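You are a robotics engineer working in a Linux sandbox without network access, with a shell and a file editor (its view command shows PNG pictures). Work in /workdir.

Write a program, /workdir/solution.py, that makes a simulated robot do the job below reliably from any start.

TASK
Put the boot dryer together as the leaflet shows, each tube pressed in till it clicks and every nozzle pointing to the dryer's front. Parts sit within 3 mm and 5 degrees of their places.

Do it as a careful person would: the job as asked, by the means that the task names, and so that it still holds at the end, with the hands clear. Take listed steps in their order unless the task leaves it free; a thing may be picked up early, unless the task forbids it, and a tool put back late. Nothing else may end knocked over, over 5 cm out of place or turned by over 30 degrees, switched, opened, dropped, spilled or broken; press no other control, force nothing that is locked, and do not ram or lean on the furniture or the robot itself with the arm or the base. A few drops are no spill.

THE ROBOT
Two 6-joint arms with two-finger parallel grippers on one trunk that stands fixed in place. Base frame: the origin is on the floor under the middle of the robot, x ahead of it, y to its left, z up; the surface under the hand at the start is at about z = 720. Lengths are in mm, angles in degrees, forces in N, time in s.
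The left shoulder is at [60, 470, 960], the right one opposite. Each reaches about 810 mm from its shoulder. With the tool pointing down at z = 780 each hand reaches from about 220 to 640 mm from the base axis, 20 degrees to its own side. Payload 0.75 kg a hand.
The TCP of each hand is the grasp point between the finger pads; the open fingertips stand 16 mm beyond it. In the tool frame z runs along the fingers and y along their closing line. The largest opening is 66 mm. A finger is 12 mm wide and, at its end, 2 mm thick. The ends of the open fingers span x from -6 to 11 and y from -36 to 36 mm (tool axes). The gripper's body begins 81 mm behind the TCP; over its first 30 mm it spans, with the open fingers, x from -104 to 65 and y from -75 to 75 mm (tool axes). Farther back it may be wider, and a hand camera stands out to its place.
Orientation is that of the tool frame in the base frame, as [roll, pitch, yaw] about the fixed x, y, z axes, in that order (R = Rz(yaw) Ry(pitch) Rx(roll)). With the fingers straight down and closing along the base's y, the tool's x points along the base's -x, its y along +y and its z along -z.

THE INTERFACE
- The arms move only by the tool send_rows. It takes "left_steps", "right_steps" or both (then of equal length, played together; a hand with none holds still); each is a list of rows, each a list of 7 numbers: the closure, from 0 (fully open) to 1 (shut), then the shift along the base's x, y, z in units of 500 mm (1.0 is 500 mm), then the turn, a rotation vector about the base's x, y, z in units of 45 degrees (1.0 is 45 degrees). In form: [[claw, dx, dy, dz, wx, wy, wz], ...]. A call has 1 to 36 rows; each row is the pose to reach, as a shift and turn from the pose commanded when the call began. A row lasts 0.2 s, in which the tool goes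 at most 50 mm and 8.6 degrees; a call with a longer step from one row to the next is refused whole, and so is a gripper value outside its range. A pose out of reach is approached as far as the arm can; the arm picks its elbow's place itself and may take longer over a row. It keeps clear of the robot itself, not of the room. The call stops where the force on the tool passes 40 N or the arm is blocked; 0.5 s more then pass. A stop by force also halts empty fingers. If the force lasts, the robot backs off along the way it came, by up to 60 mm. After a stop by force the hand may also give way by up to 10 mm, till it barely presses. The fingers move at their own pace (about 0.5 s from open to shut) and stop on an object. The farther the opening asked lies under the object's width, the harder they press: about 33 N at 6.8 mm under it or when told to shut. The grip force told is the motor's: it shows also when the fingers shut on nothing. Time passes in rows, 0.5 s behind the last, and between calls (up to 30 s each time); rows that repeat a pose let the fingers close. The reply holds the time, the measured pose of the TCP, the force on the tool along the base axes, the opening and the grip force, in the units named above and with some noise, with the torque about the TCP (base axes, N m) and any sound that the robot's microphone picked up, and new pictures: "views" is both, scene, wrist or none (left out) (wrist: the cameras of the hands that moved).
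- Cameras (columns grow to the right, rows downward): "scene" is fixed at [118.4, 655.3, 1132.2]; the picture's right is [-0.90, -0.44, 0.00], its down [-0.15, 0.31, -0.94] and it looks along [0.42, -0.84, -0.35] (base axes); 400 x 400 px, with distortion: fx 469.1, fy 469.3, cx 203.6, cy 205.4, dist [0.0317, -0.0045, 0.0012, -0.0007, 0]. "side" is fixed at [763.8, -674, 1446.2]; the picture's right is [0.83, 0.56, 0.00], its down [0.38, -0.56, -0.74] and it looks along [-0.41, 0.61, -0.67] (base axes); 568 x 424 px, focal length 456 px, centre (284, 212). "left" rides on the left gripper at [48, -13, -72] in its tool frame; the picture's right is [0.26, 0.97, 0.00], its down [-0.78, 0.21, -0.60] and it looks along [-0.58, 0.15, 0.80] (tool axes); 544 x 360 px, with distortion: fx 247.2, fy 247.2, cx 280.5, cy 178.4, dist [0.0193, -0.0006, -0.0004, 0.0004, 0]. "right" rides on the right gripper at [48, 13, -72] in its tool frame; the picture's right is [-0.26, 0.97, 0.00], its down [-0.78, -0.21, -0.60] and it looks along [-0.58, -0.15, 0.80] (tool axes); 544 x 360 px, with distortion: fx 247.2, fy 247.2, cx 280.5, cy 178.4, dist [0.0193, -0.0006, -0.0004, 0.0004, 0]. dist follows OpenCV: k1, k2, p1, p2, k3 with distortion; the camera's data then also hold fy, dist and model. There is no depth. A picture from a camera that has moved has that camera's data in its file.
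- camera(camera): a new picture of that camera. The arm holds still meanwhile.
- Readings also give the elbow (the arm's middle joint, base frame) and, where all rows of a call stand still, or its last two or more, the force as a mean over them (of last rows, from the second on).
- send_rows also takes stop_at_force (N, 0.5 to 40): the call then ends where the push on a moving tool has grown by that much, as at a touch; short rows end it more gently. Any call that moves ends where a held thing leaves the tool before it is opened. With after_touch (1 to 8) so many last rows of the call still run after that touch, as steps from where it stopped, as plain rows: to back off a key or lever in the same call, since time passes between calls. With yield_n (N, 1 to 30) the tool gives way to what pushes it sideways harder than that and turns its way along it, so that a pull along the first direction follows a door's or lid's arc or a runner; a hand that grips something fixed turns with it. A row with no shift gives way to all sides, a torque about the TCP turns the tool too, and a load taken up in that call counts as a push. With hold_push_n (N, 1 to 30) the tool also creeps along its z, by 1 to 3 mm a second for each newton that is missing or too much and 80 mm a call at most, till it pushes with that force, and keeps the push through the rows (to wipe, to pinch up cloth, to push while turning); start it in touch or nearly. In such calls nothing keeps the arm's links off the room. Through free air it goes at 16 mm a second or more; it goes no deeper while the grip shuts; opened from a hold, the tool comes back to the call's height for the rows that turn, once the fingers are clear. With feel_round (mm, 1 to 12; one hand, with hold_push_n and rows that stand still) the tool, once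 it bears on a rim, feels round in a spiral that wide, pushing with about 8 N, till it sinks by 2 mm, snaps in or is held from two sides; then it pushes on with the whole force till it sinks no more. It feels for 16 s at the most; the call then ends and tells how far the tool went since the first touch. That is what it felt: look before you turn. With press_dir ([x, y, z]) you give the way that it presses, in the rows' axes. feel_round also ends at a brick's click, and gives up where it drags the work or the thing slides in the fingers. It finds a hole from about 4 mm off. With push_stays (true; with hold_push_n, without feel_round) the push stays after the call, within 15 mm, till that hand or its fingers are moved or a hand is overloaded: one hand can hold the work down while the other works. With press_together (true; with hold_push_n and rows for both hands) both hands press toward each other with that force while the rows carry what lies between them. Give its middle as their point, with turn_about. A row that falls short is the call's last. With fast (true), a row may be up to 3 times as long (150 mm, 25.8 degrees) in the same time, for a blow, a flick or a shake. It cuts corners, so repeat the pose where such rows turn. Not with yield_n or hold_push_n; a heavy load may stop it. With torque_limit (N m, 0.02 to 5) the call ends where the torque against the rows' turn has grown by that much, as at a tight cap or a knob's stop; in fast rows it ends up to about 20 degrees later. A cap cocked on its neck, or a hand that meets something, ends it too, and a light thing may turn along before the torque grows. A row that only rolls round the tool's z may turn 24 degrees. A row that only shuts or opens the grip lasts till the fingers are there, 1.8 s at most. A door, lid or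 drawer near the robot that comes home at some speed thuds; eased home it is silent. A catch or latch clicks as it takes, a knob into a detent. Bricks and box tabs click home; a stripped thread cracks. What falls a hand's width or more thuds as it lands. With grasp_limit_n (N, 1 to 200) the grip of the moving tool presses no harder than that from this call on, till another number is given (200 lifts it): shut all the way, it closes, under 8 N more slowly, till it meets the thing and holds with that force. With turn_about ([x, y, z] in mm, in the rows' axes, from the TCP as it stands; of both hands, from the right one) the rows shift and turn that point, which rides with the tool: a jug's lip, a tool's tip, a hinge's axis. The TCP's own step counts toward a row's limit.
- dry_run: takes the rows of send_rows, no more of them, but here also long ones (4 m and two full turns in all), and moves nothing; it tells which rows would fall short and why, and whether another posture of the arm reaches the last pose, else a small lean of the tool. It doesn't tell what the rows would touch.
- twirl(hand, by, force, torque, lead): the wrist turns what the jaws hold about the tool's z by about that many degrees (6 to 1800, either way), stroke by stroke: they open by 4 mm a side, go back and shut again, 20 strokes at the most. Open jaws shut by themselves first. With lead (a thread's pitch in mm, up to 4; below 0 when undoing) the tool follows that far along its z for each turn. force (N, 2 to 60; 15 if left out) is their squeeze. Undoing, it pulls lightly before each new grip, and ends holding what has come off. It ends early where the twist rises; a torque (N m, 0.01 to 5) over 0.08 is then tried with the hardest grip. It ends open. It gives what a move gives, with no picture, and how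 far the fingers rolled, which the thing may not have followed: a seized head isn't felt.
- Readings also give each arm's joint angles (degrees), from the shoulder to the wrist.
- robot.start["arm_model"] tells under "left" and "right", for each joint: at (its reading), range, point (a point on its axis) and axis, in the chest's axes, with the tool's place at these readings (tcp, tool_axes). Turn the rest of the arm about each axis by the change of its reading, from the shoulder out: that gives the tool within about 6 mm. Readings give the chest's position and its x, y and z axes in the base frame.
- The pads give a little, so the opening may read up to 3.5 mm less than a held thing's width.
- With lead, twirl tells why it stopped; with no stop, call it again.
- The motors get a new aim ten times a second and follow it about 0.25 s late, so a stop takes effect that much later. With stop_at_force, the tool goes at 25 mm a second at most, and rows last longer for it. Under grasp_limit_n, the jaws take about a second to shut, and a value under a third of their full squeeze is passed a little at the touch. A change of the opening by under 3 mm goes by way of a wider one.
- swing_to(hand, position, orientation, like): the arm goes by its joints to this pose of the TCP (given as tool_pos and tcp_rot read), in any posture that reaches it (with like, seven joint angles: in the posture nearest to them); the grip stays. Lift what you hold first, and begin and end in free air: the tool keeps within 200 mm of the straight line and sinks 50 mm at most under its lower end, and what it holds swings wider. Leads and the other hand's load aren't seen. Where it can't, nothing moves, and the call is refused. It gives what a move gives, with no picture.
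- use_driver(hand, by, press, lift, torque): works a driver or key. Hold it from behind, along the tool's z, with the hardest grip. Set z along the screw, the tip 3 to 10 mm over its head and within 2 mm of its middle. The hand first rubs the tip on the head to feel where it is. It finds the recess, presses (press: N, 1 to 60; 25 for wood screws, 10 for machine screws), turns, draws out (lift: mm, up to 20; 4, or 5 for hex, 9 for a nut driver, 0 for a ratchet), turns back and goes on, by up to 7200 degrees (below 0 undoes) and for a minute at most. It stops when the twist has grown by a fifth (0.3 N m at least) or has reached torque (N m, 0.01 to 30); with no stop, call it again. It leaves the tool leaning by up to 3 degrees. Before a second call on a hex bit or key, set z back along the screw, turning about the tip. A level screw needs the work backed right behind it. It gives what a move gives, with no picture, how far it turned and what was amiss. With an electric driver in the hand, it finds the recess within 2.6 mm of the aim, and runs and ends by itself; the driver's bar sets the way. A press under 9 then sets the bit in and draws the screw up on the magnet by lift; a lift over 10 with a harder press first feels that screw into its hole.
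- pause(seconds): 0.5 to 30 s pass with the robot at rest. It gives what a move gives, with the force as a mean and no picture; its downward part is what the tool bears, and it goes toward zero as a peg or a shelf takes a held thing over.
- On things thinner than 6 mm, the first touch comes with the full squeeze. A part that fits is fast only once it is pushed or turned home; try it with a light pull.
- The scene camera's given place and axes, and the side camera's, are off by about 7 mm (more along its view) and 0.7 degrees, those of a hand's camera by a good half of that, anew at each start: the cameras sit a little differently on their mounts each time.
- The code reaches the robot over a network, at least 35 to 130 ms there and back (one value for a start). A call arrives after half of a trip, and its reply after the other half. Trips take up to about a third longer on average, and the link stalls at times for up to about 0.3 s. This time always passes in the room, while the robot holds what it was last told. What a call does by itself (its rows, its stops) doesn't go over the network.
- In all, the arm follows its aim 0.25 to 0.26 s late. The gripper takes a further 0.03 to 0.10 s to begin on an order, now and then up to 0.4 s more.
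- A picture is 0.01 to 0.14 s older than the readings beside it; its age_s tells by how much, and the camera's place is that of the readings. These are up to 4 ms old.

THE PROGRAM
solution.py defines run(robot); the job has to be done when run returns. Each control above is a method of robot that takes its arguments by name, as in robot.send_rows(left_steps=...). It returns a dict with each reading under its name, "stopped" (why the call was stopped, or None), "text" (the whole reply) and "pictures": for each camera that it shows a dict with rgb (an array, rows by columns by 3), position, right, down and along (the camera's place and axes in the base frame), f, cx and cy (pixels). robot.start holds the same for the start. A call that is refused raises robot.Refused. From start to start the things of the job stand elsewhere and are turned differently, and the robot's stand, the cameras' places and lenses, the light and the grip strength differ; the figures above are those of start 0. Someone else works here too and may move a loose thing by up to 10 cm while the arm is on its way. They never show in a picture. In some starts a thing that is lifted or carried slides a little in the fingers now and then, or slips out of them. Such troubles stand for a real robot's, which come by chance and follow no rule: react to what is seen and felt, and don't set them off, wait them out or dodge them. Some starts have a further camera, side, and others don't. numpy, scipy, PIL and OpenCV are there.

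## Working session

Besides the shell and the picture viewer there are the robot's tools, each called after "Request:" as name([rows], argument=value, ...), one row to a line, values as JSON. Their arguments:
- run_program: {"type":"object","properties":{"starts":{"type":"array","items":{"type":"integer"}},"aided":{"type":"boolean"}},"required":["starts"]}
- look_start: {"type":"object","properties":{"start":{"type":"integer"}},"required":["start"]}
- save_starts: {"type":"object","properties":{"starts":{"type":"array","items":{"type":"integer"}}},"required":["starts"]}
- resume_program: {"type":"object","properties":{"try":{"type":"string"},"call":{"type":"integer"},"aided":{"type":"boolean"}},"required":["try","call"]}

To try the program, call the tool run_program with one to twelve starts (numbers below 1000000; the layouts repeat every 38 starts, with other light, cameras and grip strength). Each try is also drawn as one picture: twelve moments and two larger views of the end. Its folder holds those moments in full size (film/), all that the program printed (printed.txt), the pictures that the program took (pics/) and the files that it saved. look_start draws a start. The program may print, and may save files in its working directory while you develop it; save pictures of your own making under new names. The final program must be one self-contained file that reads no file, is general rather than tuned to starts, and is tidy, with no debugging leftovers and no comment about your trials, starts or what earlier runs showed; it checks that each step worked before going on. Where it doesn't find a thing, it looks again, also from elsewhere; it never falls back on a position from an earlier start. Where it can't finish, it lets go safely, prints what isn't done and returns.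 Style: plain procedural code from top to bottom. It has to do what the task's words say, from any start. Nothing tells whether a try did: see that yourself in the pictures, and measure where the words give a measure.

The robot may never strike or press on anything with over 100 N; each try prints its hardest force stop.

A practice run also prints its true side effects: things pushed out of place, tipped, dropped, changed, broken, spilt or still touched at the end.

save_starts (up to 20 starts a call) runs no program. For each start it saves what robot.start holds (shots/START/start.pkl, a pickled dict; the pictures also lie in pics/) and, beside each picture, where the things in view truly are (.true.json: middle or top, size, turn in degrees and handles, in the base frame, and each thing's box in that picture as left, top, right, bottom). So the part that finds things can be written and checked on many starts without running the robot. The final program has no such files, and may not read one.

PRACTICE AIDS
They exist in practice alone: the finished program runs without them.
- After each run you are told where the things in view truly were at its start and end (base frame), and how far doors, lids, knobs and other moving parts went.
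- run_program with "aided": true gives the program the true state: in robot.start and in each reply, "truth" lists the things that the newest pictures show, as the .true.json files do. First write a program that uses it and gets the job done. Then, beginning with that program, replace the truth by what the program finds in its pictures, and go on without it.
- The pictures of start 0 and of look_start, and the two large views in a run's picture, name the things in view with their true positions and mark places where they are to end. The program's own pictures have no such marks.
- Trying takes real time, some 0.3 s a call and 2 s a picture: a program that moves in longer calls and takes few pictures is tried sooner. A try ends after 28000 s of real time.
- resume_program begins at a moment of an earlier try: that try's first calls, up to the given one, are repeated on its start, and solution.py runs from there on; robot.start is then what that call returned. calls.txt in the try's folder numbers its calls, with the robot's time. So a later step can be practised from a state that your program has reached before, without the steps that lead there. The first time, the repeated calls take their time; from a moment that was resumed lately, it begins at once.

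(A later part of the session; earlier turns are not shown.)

```bash
cd /workdir; cat src/h_job.py; cat dev/harness.py
```

```text
# ---------------------------------------------------------------- taking a part and setting it in


def is_there(view, thing):
    """Whether a standing thing matches the picture just taken, if need be after fitting it anew."""
    for size in (3, 8):
        if thing["count"] > 50 and thing["match"] < 0.55:
            refit(view, thing, loose_doubt(thing["kind"], size))
    return thing["count"] <= 50 or thing["match"] > FAIR_MATCH


def holding(hand):
    return 30 < read_opening(hand) < 43 and ARMS[hand]["claw"] == 1


def slide_doubt(part):
    """How a held part can move between the pads: along its axis, across it, round the closing line and round its axis."""
    closing, pads = inv(part["grip"])[:3, 1], inv(part["grip"])[:3, 3]
    ways = np.array([np.r_[10 * UP, 0, 0, 0], np.r_[2 * np.cross(closing, UP), 0, 0, 0],
                     7 * np.r_[np.radians(np.cross(pads, closing)), closing], np.r_[0, 0, 0, 10 * UP] * (part["kind"] in NOZZLE_BEND)])
    return ways.T @ ways + spread(*[0.4] * 6)


def check_load(hand, freedom):
    """Sees how the held part lies in the fingers now. Returns the view, or None if the part has left the hand."""
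    if not holding(hand):
        return None
    part = ARMS[hand]["holds"]
    part["doubt"] = part["doubt"] + spread(0.7, 0.7, 1, 1, 1, 1) * freedom ** 2
    view = look(hand)
    for width, enough in ((1, max(0.66, part["best"] - 0.08)), (1, 0.6), (2, 0.55)):
        if part["match"] < enough:
            refit(view, part, slide_doubt(part) * width ** 2)
    part["best"] = part["match"]
    return view if holding(hand) else None


def let_go(hand):
    """Opens the hand, backs it off and sees where the part stands."""
    part = ARMS[hand]["holds"]
    part.update(pose=true_tool(hand) @ part["grip"], state="loose" if holding(hand) else "lost", doubt=loose_doubt(part["kind"], 2))
    ARMS[hand]["holds"] = None
    set_claw(hand, 0)
    if not go_straight(hand, backed(true_tool(hand), STAND_OFF), 0.6):
        go_straight(hand, shifted(true_tool(hand), RAISE * UP), 0.6)
    if part["state"] == "loose" and not is_there(look(hand), part):
        part["state"] = "lost"


def load_pose(hand):
    return true_tool(hand) @ ARMS[hand]["holds"]["grip"]


def lift(hand):
    """Draws the held part straight up out of its seat; returns whether the hand still holds it."""
    clear = load_pose(hand)[2, 3] + RAISE
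    for _ in range(3):
        missing = clear - load_pose(hand)[2, 3]
        if missing > 10:
            go_straight(hand, shifted(true_tool(hand), missing * UP), 0.3)
            if not check_load(hand, 1.5):
                return False
    return True


def grasp(plan):
    """Closes the hand on the part, watching it on the way in; returns whether the hand holds it."""
    hand, part = plan["hand"], plan["part"]
    if not travel(hand, backed(part["pose"] @ plan["tool"], STAND_OFF)):
        return False
    for back, within in ((STAND_OFF, 6), (STAND_OFF / 2, 4), (0, 2.5)):
        reached = settle(hand, backed(part["pose"] @ plan["tool"], back), within)
        if not is_there(look(hand), part):
            part["state"] = "lost"
        if not reached or part["state"] == "lost":
            go_straight(hand, backed(true_tool(hand), STAND_OFF - back), 0.6)
            return False
    settle(hand, part["pose"] @ plan["tool"], 2.5)
    set_claw(hand, 1)
    part.update(grip=inv(true_tool(hand)) @ part["pose"], state="held", best=0)
    ARMS[hand]["holds"] = part
    return check_load(hand, 2) is not None


def tool_over(hand, seat, yaw, height):
    """The tool's pose that holds the part upright, with this yaw, so high over its place on the seat."""
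    return seat_pose(seat) @ frame(about_z(yaw), height * UP) @ inv(ARMS[hand]["holds"]["grip"])


def offset_from(seat, pose):
    return place(inv(seat_pose(seat)), pose[:3, 3])


def load_height(hand, seat):
    return offset_from(seat, load_pose(hand))[2]


def hover(hand, seat, yaw):
    """Brings the held part's foot down to just over the seat's rim, by sight; returns whether it is there."""
    part = ARMS[hand]["holds"]
    planned = part["grip"]
    if not travel(hand, tool_over(hand, seat, yaw, RAISE + 10)):
        return False
    for heights in ([], [22], [16, 12]):
        for height in heights:
            if not go_straight(hand, tool_over(hand, seat, yaw, seat["depth"] + height), 0.5):
                return False
        view = check_load(hand, 0.5 if heights else 1.5)
        if view is None or np.abs(difference(part["grip"], planned)).max() > 5:
            return False
        if seat["on"]["kind"] != "board" and not is_there(view, seat["on"]) and not part["checked"]:
            THINGS[1]["state"], part["checked"] = "lost", True
            return False
    return True


def lower(hand, seat, yaw):
    """Lowers the held part in small steps till it clicks or goes no deeper; over the rim, each step corrects its aim.

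    The lag is how far the part has stayed behind the steps; the soft joints press the harder the greater it is.
    """
    clicks, lag = NOW["clicks"], 0
    while holding(hand) and NOW["clicks"] == clicks:
        height = load_height(hand, seat)
        if lag > (14 if seat["clicks"] and height < 8 else 6) or height < -30:
            break
        touching = height < seat["depth"] - 2 or lag > 3
        went = go_straight(hand, shifted(true_tool(hand), -3 * UP) if touching else tool_over(hand, seat, yaw, height - 3))
        lag = max(lag + 2 - (height - load_height(hand, seat)), 0)
        if not went:
            break
    if lag > 2:
        send(hand, [np.r_[1.5 * lag * UP, 0, 0, 0]])


def is_in(hand, seat, clicks):
    """Whether the held part is home: a tube has clicked since the count was taken, anything else is seen to be down."""
    return NOW["clicks"] > clicks if seat["clicks"] else check_load(hand, 1.5) is not None and load_height(hand, seat) < 5


def insert(hand, seat, yaw):
    """Sets the held part into its seat, feeling round for the hole if it lands on the rim; returns whether it is in."""
    clicks = NOW["clicks"]
    lower(hand, seat, yaw)
    if is_in(hand, seat, clicks):
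        return True
    if holding(hand) and seat["depth"]:
        send(hand, [np.zeros(6)] * 3, hold_push_n=10, feel_round=4, press_dir=[0, 0, -1])
    return is_in(hand, seat, clicks)


def set_down(plan):
    """Carries the held part to its goal, or to a seat on the way there; returns the seat that it is in, or None."""
    hand, part = plan["hand"], plan["part"]
    part["checked"] = False
    for attempt in range(8):
        if not holding(hand) or (lost_things("base") and not seek_lost()):
            break
        if attempt == 5 or choose_seat(hand, plan) is None:
            seats = spare_seats(part["kind"])
            plan = dict(plan, seats=seats, standing=finishing_costs(part, plan["seats"][:1] + seats)[0][1:])
        choice = choose_seat(hand, plan)
        if choice is None:
            break
        if hover(hand, *choice):
            if insert(hand, *choice):
                return choice[0]
            lift(hand)
    return None


def put_back(hand):
    """Lowers the held part where it was taken, till it rests."""
    part = ARMS[hand]["holds"]
    if holding(hand) and travel(hand, shifted(part["pose"], RAISE * UP) @ inv(part["grip"])):
        lower(hand, dict(on=THINGS[0], at=part["pose"][:3, 3], depth=np.inf, clicks=False), 0)


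def move_part(plan):
    """Takes the part, sets it down and lets it go; returns the seat that it was set in, or None."""
    hand, seat = plan["hand"], None
    if grasp(plan) and lift(hand):
        seat = set_down(plan)
        if seat is None:
            put_back(hand)
    if ARMS[hand]["holds"]:
        let_go(hand)
    return seat


# ---------------------------------------------------------------- the job


def sits_right(part, seat, within):
    """Whether a part stands upright in its seat and, if it is a nozzle, points to the front within so many degrees."""
    turned = abs(heading((inv(seat_pose(seat)) @ part["pose"])[:3, 0])) if part["kind"] in NOZZLE_BEND else 0
    return part["state"] != "lost" and norm(offset_from(seat, part["pose"])) < 3 and lean(part["pose"]) < 4 and turned < within


def fill(seat, kind):
    """Brings a part of this kind into the seat; returns that part, or None."""
    for _ in range(10):
        if lost_things():
            seek_lost()
        parts = [part for part in THINGS if part["kind"] == kind and part["state"] == "loose"]
        parts = [part for part in parts if norm(offset_from(seat, part["pose"])) < 25] or parts
        plan = min((plan_move(part, seat) for part in parts), key=lambda plan: plan["cost"], default=None)
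        if plan is None or not np.isfinite(plan["cost"]):
            return None
        part = plan["part"]
        reached = move_part(plan)
        if reached is seat and seat["clicks"]:
            part.update(state="fast", pose=seat_pose(seat))
            return part
        if reached is seat and sits_right(part, seat, 2.5):
            part["state"] = "fitted"
            return part
        part["failures"] += reached is None
    return None


def begin(robot):
    """Finds the board, calibrates both hands' cameras and finds the parts; returns whether the board was found."""
    NOW.update(robot=robot, reply=robot.start, clicks=0)
    for hand in SIDE:
        set_up_arm(hand)
        ARMS[hand]["mount"], _ = calibrate_mount(hand, make_view(robot.start["pictures"][hand]))
    if not find_board():
        return False
    THINGS[:] = [dict(kind=kind, pose=np.eye(4), state="lost", failures=0) for kind in ["board", "base", *SECTIONS, *SECTIONS]]
    THINGS[0].update(state="loose", doubt=spread(*[0.001] * 6))
    THINGS[1].update(state="loose", doubt=loose_doubt("base", 0.5))
    survey(SPOTS, 4)
    return True


def run(robot):
    if not begin(robot):
        print("Not done: the work board was not found, so nothing was put together.")
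        return
    for tube_kind, nozzle_kind in (("long", "orange"), ("short", "teal")):
        tubes = [fill(socket_seat(at), tube_kind) for at in SOCKETS[tube_kind][::-1]]
        if None in tubes:
            print("Not done:", tube_kind)
            break
        nozzles = [fill(tube_seat(tube), nozzle_kind) for tube in tubes[::-1]]
        if None in nozzles:
            print("Not done:", nozzle_kind)
            break
    for azimuth in (-40, 40):
        look_over(np.array([0, 0, 170.0]), azimuth, 280)
    for hand in SIDE:
        park(hand)
"""Dev only: logs every call, picture and step of a run."""
import pickle,time,copy,traceback,numpy as np,cv2,ctypes
cv2.setNumThreads(1)
import scipy.linalg
    for fn in ('scipy_openblas_set_num_threads64_','scipy_openblas_set_num_threads','openblas_set_num_threads'):
        try: getattr(ctypes.CDLL(lib),fn)(1)
        except Exception: pass
LOG=[];W0=time.time()
T0=time.process_time();np.set_printoptions(suppress=True,linewidth=250,formatter=dict(float=lambda x:f'{x:.1f}'))
def say(*a):
    with open('dbg.txt','a') as f: print(*[round(x,2)+0. if isinstance(x,float) else x for x in a],file=f)
class Spy:
    def __init__(s,robot): s.robot=robot;s.start=robot.start;s.Refused=robot.Refused;s.n=0;s.truth=robot.start.get('truth');s.board=None;s.note()
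    def note(s):
        for t in s.truth or []:
            if 'board' in t['name']: s.board=np.array([t['centre'][0]+30,t['centre'][1],731.5])
    def __getattr__(s,name):
        def call(**kw):
            r=getattr(s.robot,name)(**kw);s.n+=1;s.truth=r.get('truth',s.truth);s.note()
            LOG.append((name,kw,{k:v for k,v in r.items() if k not in('pictures','truth','text')}))
            if name=='camera' and 'heard' in r.get('text',''): say('!! camera',r['text'])
            h='left' if 'left_steps' in kw or kw.get('hand')=='left' else 'right'
            if name!='camera' and 't' in r:
                extra=[l for l in r['text'].split('\n') if not l.startswith(('left_','right_','chest','t:')) and 'joints allow' not in l]
                say(f'    #{s.n} mv',h[0],r['t'],len(kw.get(h+'_steps',[])),np.array(r[h+'_tool_pos']),'F',np.array(r[h+'_force']),'w',r[h+'_grip_width'],'q',np.round(np.delete(r[h+'_joint angles'],2)).astype(int),{k:v for k,v in kw.items() if 'steps' not in k} or '',('!! '+str(extra)) if extra else '')
            return r
        return call
def pose_of(S,t):
    if t['state']!='held': return t['pose']
    h=[h for h in S.SIDE if S.ARMS[h]['holds'] is t][0];return S.true_tool(h)@t['grip']
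def err(S,spy,t):
    c=[u for u in spy.truth or [] if t['kind'] in u['name']]
    if not c or spy.board is None or t['kind']=='board': return ''
    P=S.MESH[t['kind']]['points'];pose=pose_of(S,t);m=S.place(pose,(P.min(0)+P.max(0))/2*(1 if t['kind']!='base' else 0)+(0 if t['kind']!='base' else np.array([0,0,37.5])))
    u=min(c,key=lambda u:S.norm(u['centre']-spy.board-m));d=m-(u['centre']-spy.board)
    y=S.wrapped(S.heading(pose[:3,0])-u['yaw']-90)
    return '('+','.join(f'{x:.0f}' for x in d)+(f' y{y:.1f}' if t['kind'] not in S.TUBE_LENGTH else '')+(f" t{S.lean(pose):.0f}/{u['tilt']:.0f}" if u['tilt'] or S.lean(pose)>1 else '')+')'
def overlay(S,view,name):
    arm=S.ARMS[view['hand']];things=S.known_things(view['hand'])
    lines=S.seen_outlines(view,[(t['kind'],view['mount']@t['grip'] if t is arm['holds'] else view['camera']@t['pose']) for t in things])
    s=1.5;im=cv2.resize(view['rgb'][:,:,::-1],None,fx=s,fy=s,interpolation=cv2.INTER_CUBIC)
    for l in lines:
        for p in S.project(view,l['at']): cv2.circle(im,tuple(int(x) for x in np.round((p+.5)*s-.5)),0,(255,0,255),-1)
    cv2.putText(im,name,(5,530),0,.7,(0,255,0),2);cv2.imwrite(f'ov_{name}.jpg',im,[1,88])
def brief(S,x):
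    if isinstance(x,dict):
        if 'kind' in x: return f"{x['kind']}@{x['pose'][:3,3]}"
        if 'clicks' in x: return f"seat{S.seat_pose(x)[:3,3]}"
        if 'tool' in x and 'part' in x:
            T=x['tool'];return f"plan({x['cost']:.1f} {x['hand']} {brief(S,x['part'])} h{T[2,3]:.0f} t{180-S.lean(T):.0f} rel{S.heading(T[:3,2]-T[:3,0]):.0f})"
        return 'view'
    if isinstance(x,(tuple,list)): return '['+' '.join(brief(S,y) for y in x[:2])+']'
    if isinstance(x,np.ndarray) and x.shape==(4,4): return f'{x[:3,3]}y{S.heading(x[:3,0]):.0f}t{S.lean(x):.0f}'
    if isinstance(x,float): return f'{x:.2f}'
    return str(x)
def watch(S,robot):
    spy=Spy(robot);learn=S.learn_from
    def learn2(view):
        h=view['hand'];t0=S.true_tool(h)
        pickle.dump(dict(view={k:v for k,v in view.items() if k not in('level','slopes','maps','sight','holds','rgb')},jpg=cv2.imencode('.png',view['rgb'])[1],THINGS=S.THINGS,ARMS=S.ARMS,stand=S.NOW['stand'],reply={k:v for k,v in S.NOW['reply'].items() if k!='pictures'},board=spy.board,truth=spy.truth),open(f'st_{spy.n:03d}.pkl','wb'))
        v=learn(view);overlay(S,view,f'{spy.n:03d}')
        say(f'   #{spy.n} look',h[0],'' if v['sure'] else 'UNSURE',S.difference(view['tool'],t0),' '.join(f"{t['kind'][:2]}{'*' if t['state']=='held' else ''}:{t['match']:.2f}/{t['count']}"+(err(S,spy,t) if t['count']>60 else '') for t in S.known_things(h) if t.get('count',0)>15))
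        return v
    S.learn_from=learn2
    def wrap(name,before):
        f=getattr(S,name)
        def g(*a,**k):
            args=' '.join(brief(S,x) for x in a if not isinstance(x,(Spy,list)))
            if before: say('>',name,args,'cpu',round(time.process_time()-T0))
            r=f(*a,**k)
            if not before or name in('fill','survey'): say(' <',name,args,'=',brief(S,r),(S.offset_from(a[1],S.load_pose(a[0])) if name in('hover','lower','insert') and S.ARMS[a[0]]['holds'] else ''),(S.offset_from(a[1],a[0]['pose']),round(S.heading(a[0]['pose'][:3,0]),1),round(S.lean(a[0]['pose']),1)) if name=='sits_right' else '')
            return r
        setattr(S,name,g)
    for n in ('fill','grasp','set_down','survey','let_go','look_over','put_back'): wrap(n,True)
    fg=S.fit_guesses
    def fg2(views,masked,kind,guesses):
        r=fg(views,masked,kind,guesses);say('  finds',kind,len(guesses),'cpu',round(time.process_time()-T0),' '.join(f'{m:.2f}{brief(S,p)}' for m,k,p in sorted(r,key=lambda f:-f[0])[:6]));return r
    S.fit_guesses=fg2
    for n in ('board_in','choose_seat','hover','lower','insert','sits_right'): wrap(n,False)
    for n in ('travel','go_straight','settle','is_there','clear_way','lift','check_load'):
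        def wrap2(n=n,f=getattr(S,n)):
            def g(*a,**k):
                r=f(*a,**k)
                if r is None or (isinstance(r,(bool,np.bool_)) and not r): say(' !! FAILED',n,' '.join(brief(S,x) for x in a))
                return r
            setattr(S,n,g)
        wrap2()
    return spy
def main(S,robot):
    try: S.run(watch(S,robot))
    except Exception: say(traceback.format_exc());raise
    finally: say('END cpu',round(time.process_time()-T0),'wall',round(time.time()-W0));pickle.dump(LOG,open('log.pkl','wb'))
```

View /workdir/start0/pics/000_side.png

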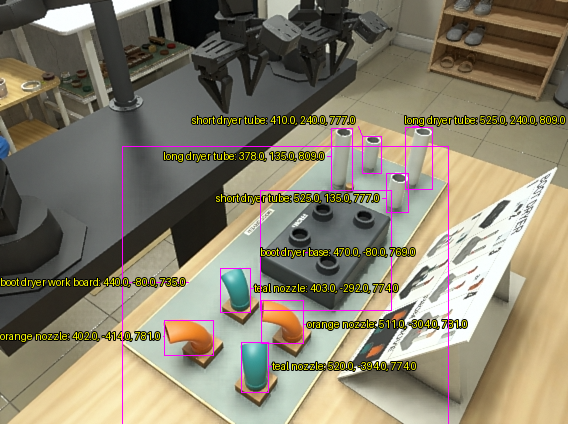

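```bash
cd /workdir; cat tools/plan_test.py; cat tools/grips.py; cat dev/replay.py; cat tools/seg.sh; ls runs; ls runs/013_start0 | head -20; cat solution.py; cat dev/build.sh
```

```text
import sys,time;sys.path.insert(0,'/workdir/dev')
import core as S
from core import *
np.set_printoptions(suppress=True,precision=1,linewidth=200)
LAY={(370,-130):36,(370,-80):22,(370,-30):24,(370,20):5,(370,70):17,(420,-80):2,(420,-30):3,(420,20):11,(420,70):14,(470,-130):16,(470,-80):0,(470,-30):7,(470,20):4,(470,70):1,(520,-80):23,(520,-30):6,(520,20):29,(520,70):18}
def setup(b):
    NOW['stand']=frame(at=(-b[0],-b[1],-731.5));THINGS.clear()
    for h in SIDE: ARMS[h]=dict(error=np.zeros(18),holds=None)
    def add(k,x,y,z=0,a=0): THINGS.append(dict(kind=k,pose=frame(about_z(a),(x,y,z)),state='loose',failures=0))
    add('board',0,0);add('base',0,0)
    for a in [('long',-60,215),('long',55,320),('short',55,215),('short',-60,320),('orange',55,-215,2.5,35),('orange',-60,-320,2.5,60),('teal',55,-320,2.5,-50),('teal',-60,-215,2.5,-25)]: add(*a)
PAD=np.array([3,0,6.])
def desc(h,T):
    q=true_posture(h,T);return f"az{heading(-T[:3,0]+T[:3,2]):4.0f} q{q[2]:4.0f},{q[4]:4.0f} c{clearance(h,q[None],room_solids(part))[0]:3.0f}"
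def run(b):
  global part
  setup(b);print(b,LAY.get(b));t0=time.time()
  for kind,on in (('long',None),('orange','long'),('short',None),('teal','short')):
    goals=[socket_seat(a) for a in SOCKETS[kind][::-1]] if on is None else [tube_seat(t) for t in sorted([t for t in THINGS if t['kind']==on],key=lambda t:-t['pose'][1,3])]
    for g in goals:
        for leg in range(4):
            p=min([plan_move(t,g) for t in THINGS if t['kind']==kind and t['state']=='loose'],key=lambda p:p['cost']);part=p['part']
            if not np.isfinite(p['cost']): print('   ',kind,'INFEASIBLE');break
            h=p['hand'];T=part['pose']@p['tool'];d1=desc(h,T);frm=part['pose'][:2,3].copy();part['grip']=inv(p['tool']);part['state']='held'
            seat,yaw=choose_seat(h,p);part['pose']=seat_pose(seat)@frame(about_z(yaw));part['state']='loose'
            print(f"    {kind:6s} {p['cost']:4.1f} {h[0]} h{place(p['tool'],PAD)[2]:4.0f} t{180-lean(p['tool']):3.0f} rel{heading(-p['tool'][:3,0]+p['tool'][:3,2]):4.0f} | {frm} {d1} -> {part['pose'][:3,3]} yaw {yaw} {desc(h,part['pose']@p['tool'])}")
            if seat is g and (on is None or yaw==0): part['state']='fast' if on is None else 'done';part['pose']=seat_pose(g);break
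  print('  time',time.time()-t0)
if __name__=='__main__':
    print({k:v[0].shape for k,v in GRIPS.items()})
    for b in LAY:
        if len(sys.argv)<2 or str(LAY[b]) in sys.argv[1:]: run(b)
import sys;sys.path.insert(0,'/workdir/dev')
from core import *
for kind in NOZZLE_BEND:
    T,C=GRIPS[kind];print(kind,'  ',*[f'{a:3d}' for a in range(0,181,10)])
    for t,c in zip(T,C):
        pad=place(t[0],(3,0,6.));print(f't{180-lean(t[0]):2.0f} h{t[0,2,3]:2.0f}  ',*[f'{x:3.1f}' if np.isfinite(x) else '  .' for x in c[:19]])
import sys,pickle,glob,cv2,numpy as np
sys.path.insert(0,'/workdir/dev')
import core as S,harness as H
class Spy: pass
def load(run,n,state=True):
    d=pickle.load(open(glob.glob(f'/workdir/runs/{run}{"" if "_start" in run else "*"}/st_{int(n):03d}.pkl')[0],'rb'))
    if state:
        S.THINGS[:]=d['THINGS'];S.ARMS.update(d['ARMS']);S.NOW.update(stand=d['stand'],reply=d['reply'],clicks=0)
    rgb=cv2.imdecode(d['jpg'],1);v=d['view'];L=v['lens']
    view=S.make_view(dict(rgb=rgb,f=L[0,0],fy=L[1,1],cx=L[0,2],cy=L[1,2]))
    view.update(v);S.mask_fingers(view,v['hand'])
    view['holds']=d['ARMS'][v['hand']]['holds']
    spy=Spy();spy.truth=d['truth'];spy.board=d['board']
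    return view,spy
def line(view,spy):
    return ' '.join(f"{t['kind'][:2]}{'*' if t['state']=='held' else ''}:{t['match']:.2f}/{t['count']}"+(H.err(S,spy,t) if t['count']>60 else '') for t in S.known_things(view['hand']) if t.get('count',0)>15)
# seg.sh RUN FROM TO
awk -v a=$2 -v b=$3 '{ if (match($0,/#[0-9]+/)) n=substr($0,RSTART+1,RLENGTH-1)+0; if (n>=a && n<=b) print }' runs/$1/dbg.txt | sed -E "s/ *!! \['stops so far: [0-9]+, the hardest at [0-9]+ N'\]//; s/^ +//" | cut -c1-${4:-200}
003_start23
004_start4
005_start4
005_start9
006_start4
007_start4
007_start9
008_start4
009_start9
010_start15
011_start15
012_start4
013_start0
013_start1
013_start14
013_start16
013_start17
013_start18
013_start23
013_start29
013_start36
013_start4
013_start7
013_start9
calls.txt
dbg.txt
film
film.png
log.pkl
ov_004.jpg
ov_007.jpg
ov_011.jpg
ov_014.jpg
ov_016.jpg
ov_020.jpg
ov_023.jpg
ov_025.jpg
ov_027.jpg
ov_029.jpg
ov_031.jpg
ov_033.jpg
ov_035.jpg
ov_037.jpg
ov_040.jpg
import sys;sys.path.insert(0,'/workdir/dev')
import core,harness
def run(robot): harness.main(core,robot)
cd /workdir; cat src/*.py > dev/core.py
```

```bash
cd /workdir; sh tools/seg.sh 013_start0 225 330 210
```

```text
#225 look l  [0.1 0.0 -0.0 0.0 -0.0 0.1] bo:0.83/18 ba:0.67/203(1,-2,-0 y0.3) sh:0.84/76(1,-1,-1) lo:0.76/36 sh*:0.71/169(1,-2,-1 t1/1)
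#225 look l  [0.1 0.1 -0.0 0.0 -0.0 0.1] bo:0.83/18 ba:0.65/204(1,-2,-0 y0.2) sh:0.84/76(1,-1,-1) lo:0.76/35 sh*:0.71/169(1,-2,-1 t1/1)
#226 mv l 427.6 2 [423.2 -36.3 874.0] F [0.4 -4.0 3.4] w 36.1 q [ 66  46  69 -57  51  96]  
#227 look l  [0.1 0.0 -0.3 0.0 -0.0 0.1] ba:0.70/236(1,-2,-0 y0.2) lo:0.65/37 sh:0.83/58 or:0.73/17 lo:0.78/26 sh*:0.74/168(1,-2,-1 t1/1)
#228 mv l 429.2 2 [423.9 -32.3 863.8] F [2.4 -2.6 3.1] w 36.1 q [ 66  46  71 -59  49  97]  
#229 mv l 430.4 2 [423.0 -32.0 858.6] F [-4.7 9.8 2.9] w 36.1 q [ 66  46  71 -58  49  96]  
#230 look l  [0.1 -0.1 -0.1 -0.0 0.0 -0.0] ba:0.68/276(1,-2,-0 y0.2) lo:0.69/34 sh:0.89/40 sh*:0.75/169(1,-1,-0)
< hover left seat[-41.5 45.6 58.2] 350 = True [-0.8 1.6 27.4] 
#231 mv l 432.0 2 [423.5 -33.3 853.5] F [-2.5 5.3 3.2] w 36.1 q [ 66  47  71 -59  48  97]  
#232 mv l 433.0 2 [424.7 -34.0 851.2] F [1.3 -4.1 1.3] w 36.1 q [ 66  47  72 -60  47  98]  
#233 mv l 434.0 2 [424.0 -31.4 847.4] F [-3.4 8.7 2.1] w 36.1 q [ 66  47  72 -60  47  99]  
#234 mv l 435.0 2 [423.2 -33.4 844.8] F [-5.2 12.5 2.3] w 36.1 q [ 66  48  72 -61  47  99]  
#235 mv l 435.9 2 [423.6 -33.7 844.0] F [-3.8 7.3 3.1] w 36.1 q [ 66  48  72 -61  47  99]  
#236 mv l 436.9 2 [423.8 -33.9 841.1] F [-0.4 0.8 3.4] w 36.1 q [ 66  48  72 -61  47  99]  
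#237 mv l 437.9 2 [423.9 -34.0 838.2] F [-0.9 1.2 3.3] w 36.1 q [ 66  48  72 -61  46 100]  
#238 mv l 438.9 2 [424.1 -33.8 834.7] F [-1.0 0.9 3.7] w 36.1 q [ 66  48  72 -62  46 100]  
#239 mv l 439.9 2 [424.2 -33.9 832.3] F [-1.9 2.7 5.6] w 36.1 q [ 66  49  72 -62  46 100]  
#240 mv l 440.9 2 [424.1 -33.9 831.4] F [-5.5 11.9 7.7] w 36.1 q [ 66  49  72 -62  46 100]  !! ['heard: snap']
< lower left seat[-41.3 45.8 58.2] 350 = None [0.7 -0.5 0.3] 
< insert left seat[-41.3 45.8 58.2] 350 = True [0.7 -0.5 0.3] 
> let_go left cpu 172
#241 mv l 442.3 3 [423.4 -33.0 827.3] F [-2.0 8.7 3.5] w 66.1 q [ 66  49  72 -62  46 101]  
#242 mv l 444.3 7 [374.7 -29.1 871.1] F [4.7 -13.8 -5.0] w 66.1 q [ 71  40  80 -61  50 103]  
#243 look l  [0.1 0.1 -0.2 -0.1 0.0 0.0] bo:0.92/44 ba:0.71/254(1,-2,-0 y0.1) lo:0.75/90(1,-1,-1) sh:0.84/64(1,-1,-1) or:0.88/69(1,-2,-1 y-1.1) sh:0.76/127(1,-1,-0)
< fill seat[-41.3 45.7 58.1] short = short@[-41.3 45.9 58.2]  
> fill seat[-41.3 45.9 133.1] teal cpu 173
> grasp plan(1.3 right teal@[-59.2 -216.2 2.7] h35 t40 rel0) cpu 176
#244 mv l 458.5 35 [279.8 465.4 1138.4] F [5.2 -1.4 6.4] w 66.1 q [  1 -34 107   0  92   2]  
#245 mv r 462.5 17 [398.2 -272.8 1010.7] F [-0.2 0.7 4.7] w 65.4 q [ 50  -9 126 -63  48 130]  
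#246 look r  [0.4 0.5 0.3 0.2 -0.1 0.1] bo:0.80/130 or:0.83/58 te:0.76/111(0,-0,-0 y-2.0)
#247 mv r 465.1 8 [381.4 -290.8 826.4] F [1.9 2.1 3.4] w 65.4 q [ 50  19 128 -65  47 131]  
#248 look r  [0.6 0.6 -0.0 -0.0 0.0 -0.1] bo:0.77/304 ba:0.65/21 te:0.77/311(0,-1,0 y-0.4) te:0.70/134(0,-0,-0 y-1.9)
#249 mv r 467.0 4 [400.1 -299.0 797.0] F [-6.6 -4.2 4.7] w 65.4 q [ 47  25 126 -70  44 135]  
#250 look r  [0.5 0.3 0.1 -0.1 0.0 -0.1] bo:0.74/288 te:0.74/396(-0,-1,0 y-0.6) te:0.71/70(0,-0,-0 y-1.9)
#251 mv r 468.9 4 [419.9 -305.6 775.0] F [-4.9 -3.8 4.3] w 65.4 q [ 44  30 124 -76  42 139]  
#252 look r  [0.2 0.2 0.2 -0.1 0.1 -0.1] bo:0.74/289 te:0.70/513(-0,-0,0 y-0.7)
#253 mv r 470.7 3 [421.6 -305.1 775.0] F [-6.0 -5.3 4.9] w 35.1 q [ 44  30 123 -77  42 140]  
#254 look r  [-0.1 0.5 0.3 -0.1 -0.1 -0.1] bo:0.73/254 te*:0.66/350(-1,-0,0 y-3.3 t2/0)
#255 mv r 474.2 9 [419.7 -305.5 812.7] F [3.9 1.6 -6.9] w 35.1 q [ 44  23 124 -69  44 131]  
#256 look r  [-0.1 0.2 0.2 -0.1 -0.1 -0.1] bo:0.84/295 ba:0.73/21 te*:0.65/382(-0,0,-0 y-4.1 t2/0)
#256 look r  [-0.1 0.3 0.3 -0.1 -0.1 -0.1] bo:0.85/295 ba:0.79/21 te*:0.66/374(-1,0,-0 y-4.0 t2/0)
> set_down plan(1.3 right teal@[-60.0 -214.9 3.0] h35 t40 rel0) cpu 183
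< choose_seat right plan(1.3 right teal@[-60.0 -214.9 3.0] h35 t40 rel0) = [seat[-41.3 45.9 133.1] 0]  
< choose_seat right plan(1.3 right teal@[-60.0 -214.9 3.0] h35 t40 rel0) = [seat[-41.3 45.9 133.1] 0]  
#257 mv r 481.6 12 [368.0 -162.3 1019.4] F [1.1 0.7 -6.2] w 35.1 q [ 59   3 101 -37  62  74]  
#258 look r  [0.4 -0.0 -0.0 0.1 -0.0 -0.1] bo:0.86/131 ba:0.81/68(1,-1,-0 y0.4) lo:0.81/67(1,-1,-1) sh:0.96/43 or:0.76/45 te*:0.65/365(0,-2,-0 y-4.4 t0/2) lo:0.63/30 te:0.76/92(0,-0,-0 y-1.8)
#259 mv r 484.2 7 [433.7 -43.6 942.3] F [-7.1 -13.0 -2.1] w 35.1 q [ 60  33  72 -37  63  74]  
#260 look r  [-0.2 -0.2 -0.1 0.1 0.1 -0.0] bo:0.70/36 ba:0.70/96(1,-1,-0 y0.3) lo:0.74/42 sh:0.91/113(1,-1,-1) or:0.81/106(1,-2,-1 y-0.7) te*:0.68/365(0,-1,0 y-3.7 t1/3) lo:0.79/61(2,-2,-1) sh:0.89/91(1,-1,-0)
#261 mv r 486.2 2 [437.0 -44.5 939.3] F [1.3 2.0 4.6] w 35.1 q [ 59  33  72 -38  62  75]  
#262 look r  [-0.3 -0.1 -0.2 0.0 0.1 -0.1] bo:0.68/27 ba:0.73/97(1,-1,-0 y0.2) lo:0.72/44 sh:0.94/116(1,-1,-1) or:0.88/61(1,-2,-1 y-0.5) te*:0.69/359(0,-1,0 y-3.4 t0/2) lo:0.80/61(2,-2,-2) sh:0.88/91(1,-1,-0)
#263 mv r 487.8 2 [435.4 -45.5 927.8] F [-1.2 -3.6 1.3] w 35.1 q [ 60  34  73 -38  61  77]  
#264 mv r 488.8 2 [436.4 -46.3 927.0] F [0.7 1.7 2.9] w 35.1 q [ 59  34  73 -38  61  78]  
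#265 look r  [-0.2 -0.2 -0.3 0.1 0.1 -0.0] bo:0.70/27 ba:0.69/103(1,-1,-0 y0.2) lo:0.77/36 sh:0.93/131(1,-1,-1) te*:0.69/357(-1,-1,1 y-3.1 t0/2) lo:0.82/49 sh:0.70/101(1,-1,-0)
< hover right seat[-41.3 45.9 133.1] 0 = True [0.4 -0.8 30.0] 
#266 mv r 490.4 2 [436.4 -46.7 924.8] F [1.6 1.1 3.0] w 35.1 q [ 59  34  73 -38  61  78]  
#267 mv r 491.4 2 [434.4 -44.4 921.7] F [0.6 1.4 3.1] w 35.1 q [ 60  34  74 -39  60  78]  
#268 mv r 492.4 2 [438.1 -45.8 917.6] F [1.8 3.8 3.2] w 35.1 q [ 59  35  74 -39  60  78]  
#269 mv r 493.4 2 [435.4 -45.4 915.3] F [1.3 2.3 3.3] w 35.1 q [ 60  35  74 -39  60  78]  
#270 mv r 494.4 2 [436.1 -45.3 912.3] F [1.7 2.1 4.3] w 35.1 q [ 59  35  75 -39  59  79]  
#271 mv r 495.4 2 [436.2 -45.4 908.3] F [-3.3 -5.4 2.8] w 35.1 q [ 60  35  75 -40  59  80]  
#272 mv r 496.4 2 [436.0 -45.6 904.8] F [-1.4 -4.0 2.9] w 35.1 q [ 60  36  75 -40  59  80]  
#273 mv r 497.4 2 [436.1 -45.6 903.0] F [-0.3 0.2 4.1] w 35.1 q [ 60  36  75 -40  59  80]  
#274 mv r 498.4 2 [436.2 -45.5 900.9] F [2.8 3.9 4.3] w 35.1 q [ 60  36  75 -40  58  80]  
#275 mv r 499.4 2 [436.5 -45.4 899.5] F [-0.2 0.9 7.8] w 35.1 q [ 60  36  75 -40  58  80]  
#276 mv r 500.4 2 [436.7 -45.3 899.4] F [1.0 2.8 8.5] w 35.1 q [ 60  36  75 -40  58  81]  
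#277 mv r 501.4 2 [436.8 -45.2 899.3] F [-2.5 0.4 11.7] w 35.1 q [ 60  36  75 -41  58  81]  
#278 mv r 502.3 2 [436.9 -45.2 899.2] F [-3.1 0.9 16.0] w 35.1 q [ 60  36  76 -41  58  82]  
#279 mv r 503.1 1 [436.7 -45.3 899.3] F [-5.0 -7.5 5.4] w 35.1 q [ 60  36  75 -41  58  81]  
< lower right seat[-41.3 46.1 133.2] 0 = None [0.3 0.3 1.8] 
#280 look r  [-0.3 -0.1 -0.4 -0.0 0.1 0.1] bo:0.84/22 ba:0.63/139(1,-1,-0 y0.2) lo:0.76/28 sh:0.91/158(1,-1,-1) or:0.95/19 te*:0.68/318(-0,-1,0 y-3.9 t1/2) lo:0.75/31 sh:0.94/87(1,-1,-0)
< insert right seat[-41.3 46.1 133.2] 0 = True [0.1 0.4 1.7] 
> let_go right cpu 190
#281 mv r 505.7 3 [436.4 -45.3 898.0] F [1.0 2.4 2.7] w 65.8 q [ 60  36  76 -41  57  81]  
#282 mv r 507.7 7 [395.8 -42.9 948.1] F [7.7 13.6 -1.9] w 65.8 q [ 64  29  77 -39  64  81]  
#283 look r  [-0.2 0.0 -0.2 -0.0 0.1 0.0] bo:0.91/99 ba:0.61/121(1,-1,-0 y0.2) lo:0.82/81(1,-1,-1) sh:0.94/122(1,-1,-1) or:0.87/218(1,-1,-1 y-0.2) te:0.79/319(-0,-1,1 y-0.6 t1/0) lo:0.84/29 sh:0.92/59 te:0.79/2
< sits_right teal@[-42.1 46.2 134.9] seat[-41.2 46.1 133.2] 2.50 = False  (array([-1.0, 0.1, 1.6]), np.float64(2.4), np.float64(1.0))
> grasp plan(0.4 left teal@[-42.1 46.2 134.9] h30 t60 rel0) cpu 193
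#284 mv r 518.9 26 [280.2 -471.5 1135.8] F [5.5 1.6 3.9] w 65.8 q [ -1 -34 108   1  91   0]  
#285 mv l 525.6 30 [364.4 -34.7 972.4] F [-2.8 13.7 1.2] w 66.1 q [ 76  39  69 -66  70 108]  
#286 look l  [-0.4 0.7 0.2 0.0 0.1 -0.1] bo:0.95/17 lo:0.67/49 or:0.85/198(1,-1,-1 y-0.2) te:0.81/275(-0,-1,1 y-0.4) lo:0.77/44 or:0.85/64(0,-1,-1 y-0.1)
#287 mv l 527.3 3 [365.9 -34.4 930.2] F [-4.3 13.9 3.0] w 66.1 q [ 76  43  69 -66  69 109]  
#288 look l  [-0.5 0.4 0.2 -0.0 0.1 -0.0] bo:0.94/27 ba:0.73/34 lo:0.72/44 sh:0.79/74(1,-1,-1) or:0.87/138(1,-2,-1 y-0.2) te:0.81/306(0,-1,0 y-0.3) lo:0.71/42 sh:0.74/58
#289 mv l 529.3 4 [393.8 -33.2 912.4] F [-5.2 14.2 1.5] w 66.1 q [ 73  46  66 -67  67 108]  
#290 look l  [-0.2 0.4 0.2 -0.0 0.1 0.0] bo:0.90/23 ba:0.77/40 lo:0.46/45 sh:0.67/87(1,-1,-1) or:0.91/127(1,-2,-1 y-0.1) te:0.79/378(0,-1,0 y-0.2 t1/0) lo:0.64/46 sh:0.81/75(1,-1,-0)
#291 mv l 531.4 4 [423.3 -34.1 896.9] F [-6.3 14.3 3.7] w 66.1 q [ 70  50  62 -67  65 106]  
#292 look l  [-0.6 0.3 -0.1 -0.0 -0.1 0.0] bo:0.89/18 ba:0.95/27 sh:0.64/52 te:0.82/339(0,-1,0 y-0.1) lo:0.65/35 sh:0.86/98(1,-1,-0)
#293 mv l 533.4 3 [423.8 -35.1 897.4] F [-6.3 17.6 2.3] w 35.4 q [ 70  50  62 -68  65 106]  
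#294 look l  [0.2 0.6 -0.1 -0.0 0.0 0.0] bo:0.91/18 ba:0.92/24 sh:0.74/50 te*:0.84/271(1,-2,-1 y0.4 t0/1) lo:0.70/48 sh:0.90/86(1,-1,-0)
#295 mv l 537.1 9 [423.9 -35.7 931.6] F [0.0 -0.9 -6.6] w 35.4 q [ 70  48  60 -66  67 102]  
#296 look l  [0.4 0.3 0.1 0.1 0.1 -0.0] lo:0.73/16 te*:0.79/351(0,-1,-1 y0.0 t1/1) lo:0.66/71(2,-1,-1) sh:0.74/135(1,-1,-0) or:0.81/36
> set_down plan(0.4 left teal@[-41.3 46.2 133.9] h30 t60 rel0) cpu 200
< choose_seat left plan(0.4 left teal@[-41.3 46.2 133.9] h30 t60 rel0) = [seat[-41.2 46.1 133.3] 0]  
< choose_seat left plan(0.4 left teal@[-41.3 46.2 133.9] h30 t60 rel0) = [seat[-41.2 46.1 133.3] 0]  
#297 mv l 540.5 3 [423.5 -36.1 951.0] F [6.5 -18.9 -3.9] w 35.4 q [ 69  43  64 -66  62 100]  
#298 mv l 541.5 2 [423.0 -33.4 946.8] F [5.4 -15.6 -2.4] w 35.4 q [ 69  43  65 -66  62 101]  
#299 look l  [0.3 0.2 0.0 0.1 0.0 0.0] lo:0.77/49 te*:0.79/338(-0,-2,-1 y0.6 t2/2) lo:0.71/61(2,-2,-1) sh:0.76/46 or:0.75/69(0,-1,-1 y-0.1)
#300 mv l 543.3 2 [423.5 -32.0 936.8] F [-5.4 15.0 0.0] w 35.4 q [ 69  44  64 -64  63 100]  
#301 look l  [0.2 0.1 -0.2 0.1 0.0 0.0] lo:0.73/35 te*:0.79/336(1,-2,-0 y-0.3) lo:0.71/71(2,-2,-1) sh:0.72/86(0,-1,-0) or:0.79/47
#302 mv l 544.8 2 [425.0 -33.9 929.2] F [-4.8 16.0 0.9] w 35.4 q [ 69  46  62 -63  64 100]  
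#303 mv l 545.8 2 [424.7 -34.3 927.1] F [4.2 -11.4 -0.9] w 35.4 q [ 69  46  62 -64  63 101]  
#304 look l  [-0.2 0.1 0.0 0.1 0.1 0.0] bo:0.84/16 lo:0.60/22 te*:0.79/338(1,-1,-0 y0.5 t0/1) lo:0.68/76(2,-2,-1) sh:0.73/153(0,-1,-0) or:0.65/29
< hover left seat[-41.2 46.1 133.3] 0 = True [0.8 -0.3 30.3] 
#305 mv l 547.4 2 [423.4 -34.9 922.5] F [4.0 -10.9 0.3] w 35.4 q [ 69  46  63 -64  62 101]  
#306 mv l 548.4 2 [423.9 -33.7 920.8] F [-0.5 2.7 2.6] w 35.5 q [ 69  46  63 -64  63 102]  
#307 mv l 549.4 2 [424.1 -34.6 918.0] F [1.3 -3.9 2.0] w 35.5 q [ 69  46  63 -64  62 102]  
#308 mv l 550.4 2 [424.4 -33.5 916.0] F [1.6 -2.7 3.8] w 35.5 q [ 69  46  64 -64  62 102]  
#309 mv l 551.4 2 [423.5 -33.6 911.9] F [-4.8 13.2 2.2] w 35.5 q [ 69  47  64 -65  62 102]  
#310 mv l 552.4 2 [423.5 -34.5 909.1] F [0.3 -0.3 3.0] w 35.5 q [ 69  47  64 -65  62 103]  
#311 mv l 553.4 2 [423.8 -34.4 905.7] F [-0.3 0.0 2.8] w 35.5 q [ 69  48  64 -65  62 103]  
#312 mv l 554.4 2 [424.1 -34.2 903.0] F [1.0 -3.7 3.1] w 35.5 q [ 69  48  64 -65  62 104]  
#313 mv l 555.4 2 [424.1 -34.2 899.4] F [0.3 -1.1 3.9] w 35.5 q [ 69  48  64 -65  62 104]  
#314 mv l 556.4 2 [424.4 -34.2 897.3] F [-0.1 -6.7 4.1] w 35.5 q [ 69  48  64 -66  62 105]  
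#315 mv l 557.4 2 [424.5 -34.3 897.2] F [-3.7 4.2 7.0] w 35.5 q [ 69  48  64 -66  62 105]  
#316 mv l 558.4 2 [424.4 -34.4 897.2] F [-1.5 -1.8 7.9] w 35.5 q [ 69  48  64 -66  62 105]  
#317 mv l 559.4 2 [424.5 -34.5 897.1] F [-3.1 1.1 10.8] w 35.4 q [ 69  48  64 -66  62 105]  
#318 mv l 560.4 2 [424.6 -34.7 897.1] F [-4.8 3.7 12.1] w 35.4 q [ 69  48  64 -67  62 105]  
#319 mv l 561.1 1 [424.5 -34.7 897.1] F [-0.2 -6.0 5.2] w 35.4 q [ 69  48  64 -67  62 105]  
< lower left seat[-41.4 46.1 133.2] 0 = None [1.1 -0.5 0.4] 
#320 look l  [-0.2 0.5 -0.1 -0.0 -0.1 0.0] bo:0.93/16 ba:0.88/34 sh:0.70/59 te*:0.80/283(1,-2,-0 y0.6) lo:0.65/57 sh:0.78/87(1,-1,-0)
< insert left seat[-41.4 46.1 133.2] 0 = True [0.2 -1.0 0.2] 
> let_go left cpu 204
#321 mv l 563.5 3 [423.5 -33.3 894.8] F [-2.6 7.4 2.2] w 66.0 q [ 69  48  64 -66  62 105]  
#322 mv l 565.5 7 [369.0 -35.7 930.2] F [5.2 -16.6 -3.9] w 66.0 q [ 75  42  69 -64  67 106]  
#323 look l  [-0.5 0.1 -0.0 -0.0 -0.0 -0.0] bo:0.94/25 ba:0.74/44 lo:0.65/43 sh:0.81/87(0,-1,-0) or:0.87/142(-0,-2,-1 y-0.1) te:0.84/309(-1,-1,1 y0.8 t2/0) lo:0.66/49 sh:0.76/59
< sits_right teal@[-41.2 45.6 134.4] seat[-41.1 46.0 133.3] 2.50 = True  (array([-0.1, -0.4, 1.1]), np.float64(-0.2), np.float64(1.9))
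< fill seat[-41.3 45.9 133.1] teal = teal@[-41.2 45.6 134.4]  
> fill seat[-42.6 -44.3 133.1] teal cpu 205
> grasp plan(1.6 right teal@[55.3 -320.4 2.5] h38 t40 rel0) cpu 207
#324 mv l 577.6 32 [280.4 468.1 1138.1] F [5.9 -0.6 4.7] w 66.0 q [  0 -34 107   1  92   2]  
#325 mv r 582.0 19 [452.5 -401.1 964.3] F [1.4 1.5 4.5] w 65.8 q [ 29   2 118 -53  56 120]  
#326 look r  [0.0 0.0 0.0 0.0 0.0 0.0] 
#327 mv r 584.3 7 [496.9 -376.1 823.0] F [-8.6 -4.7 2.7] w 65.8 q [ 29  31 104 -53  55 121]  
#328 look r  [0.2 -0.3 -0.3 0.0 -0.0 -0.1] bo:0.83/220 te:0.74/304(-0,-0,0 y-1.5)
#329 mv r 586.2 4 [512.7 -392.9 799.8] F [-7.8 -2.9 4.0] w 65.8 q [ 26  35 102 -56  52 122]  
#330 look r  [-0.2 -0.4 0.1 0.1 0.0 -0.1] bo:0.83/231 te:0.75/398(-0,0,0 y-1.3)
```

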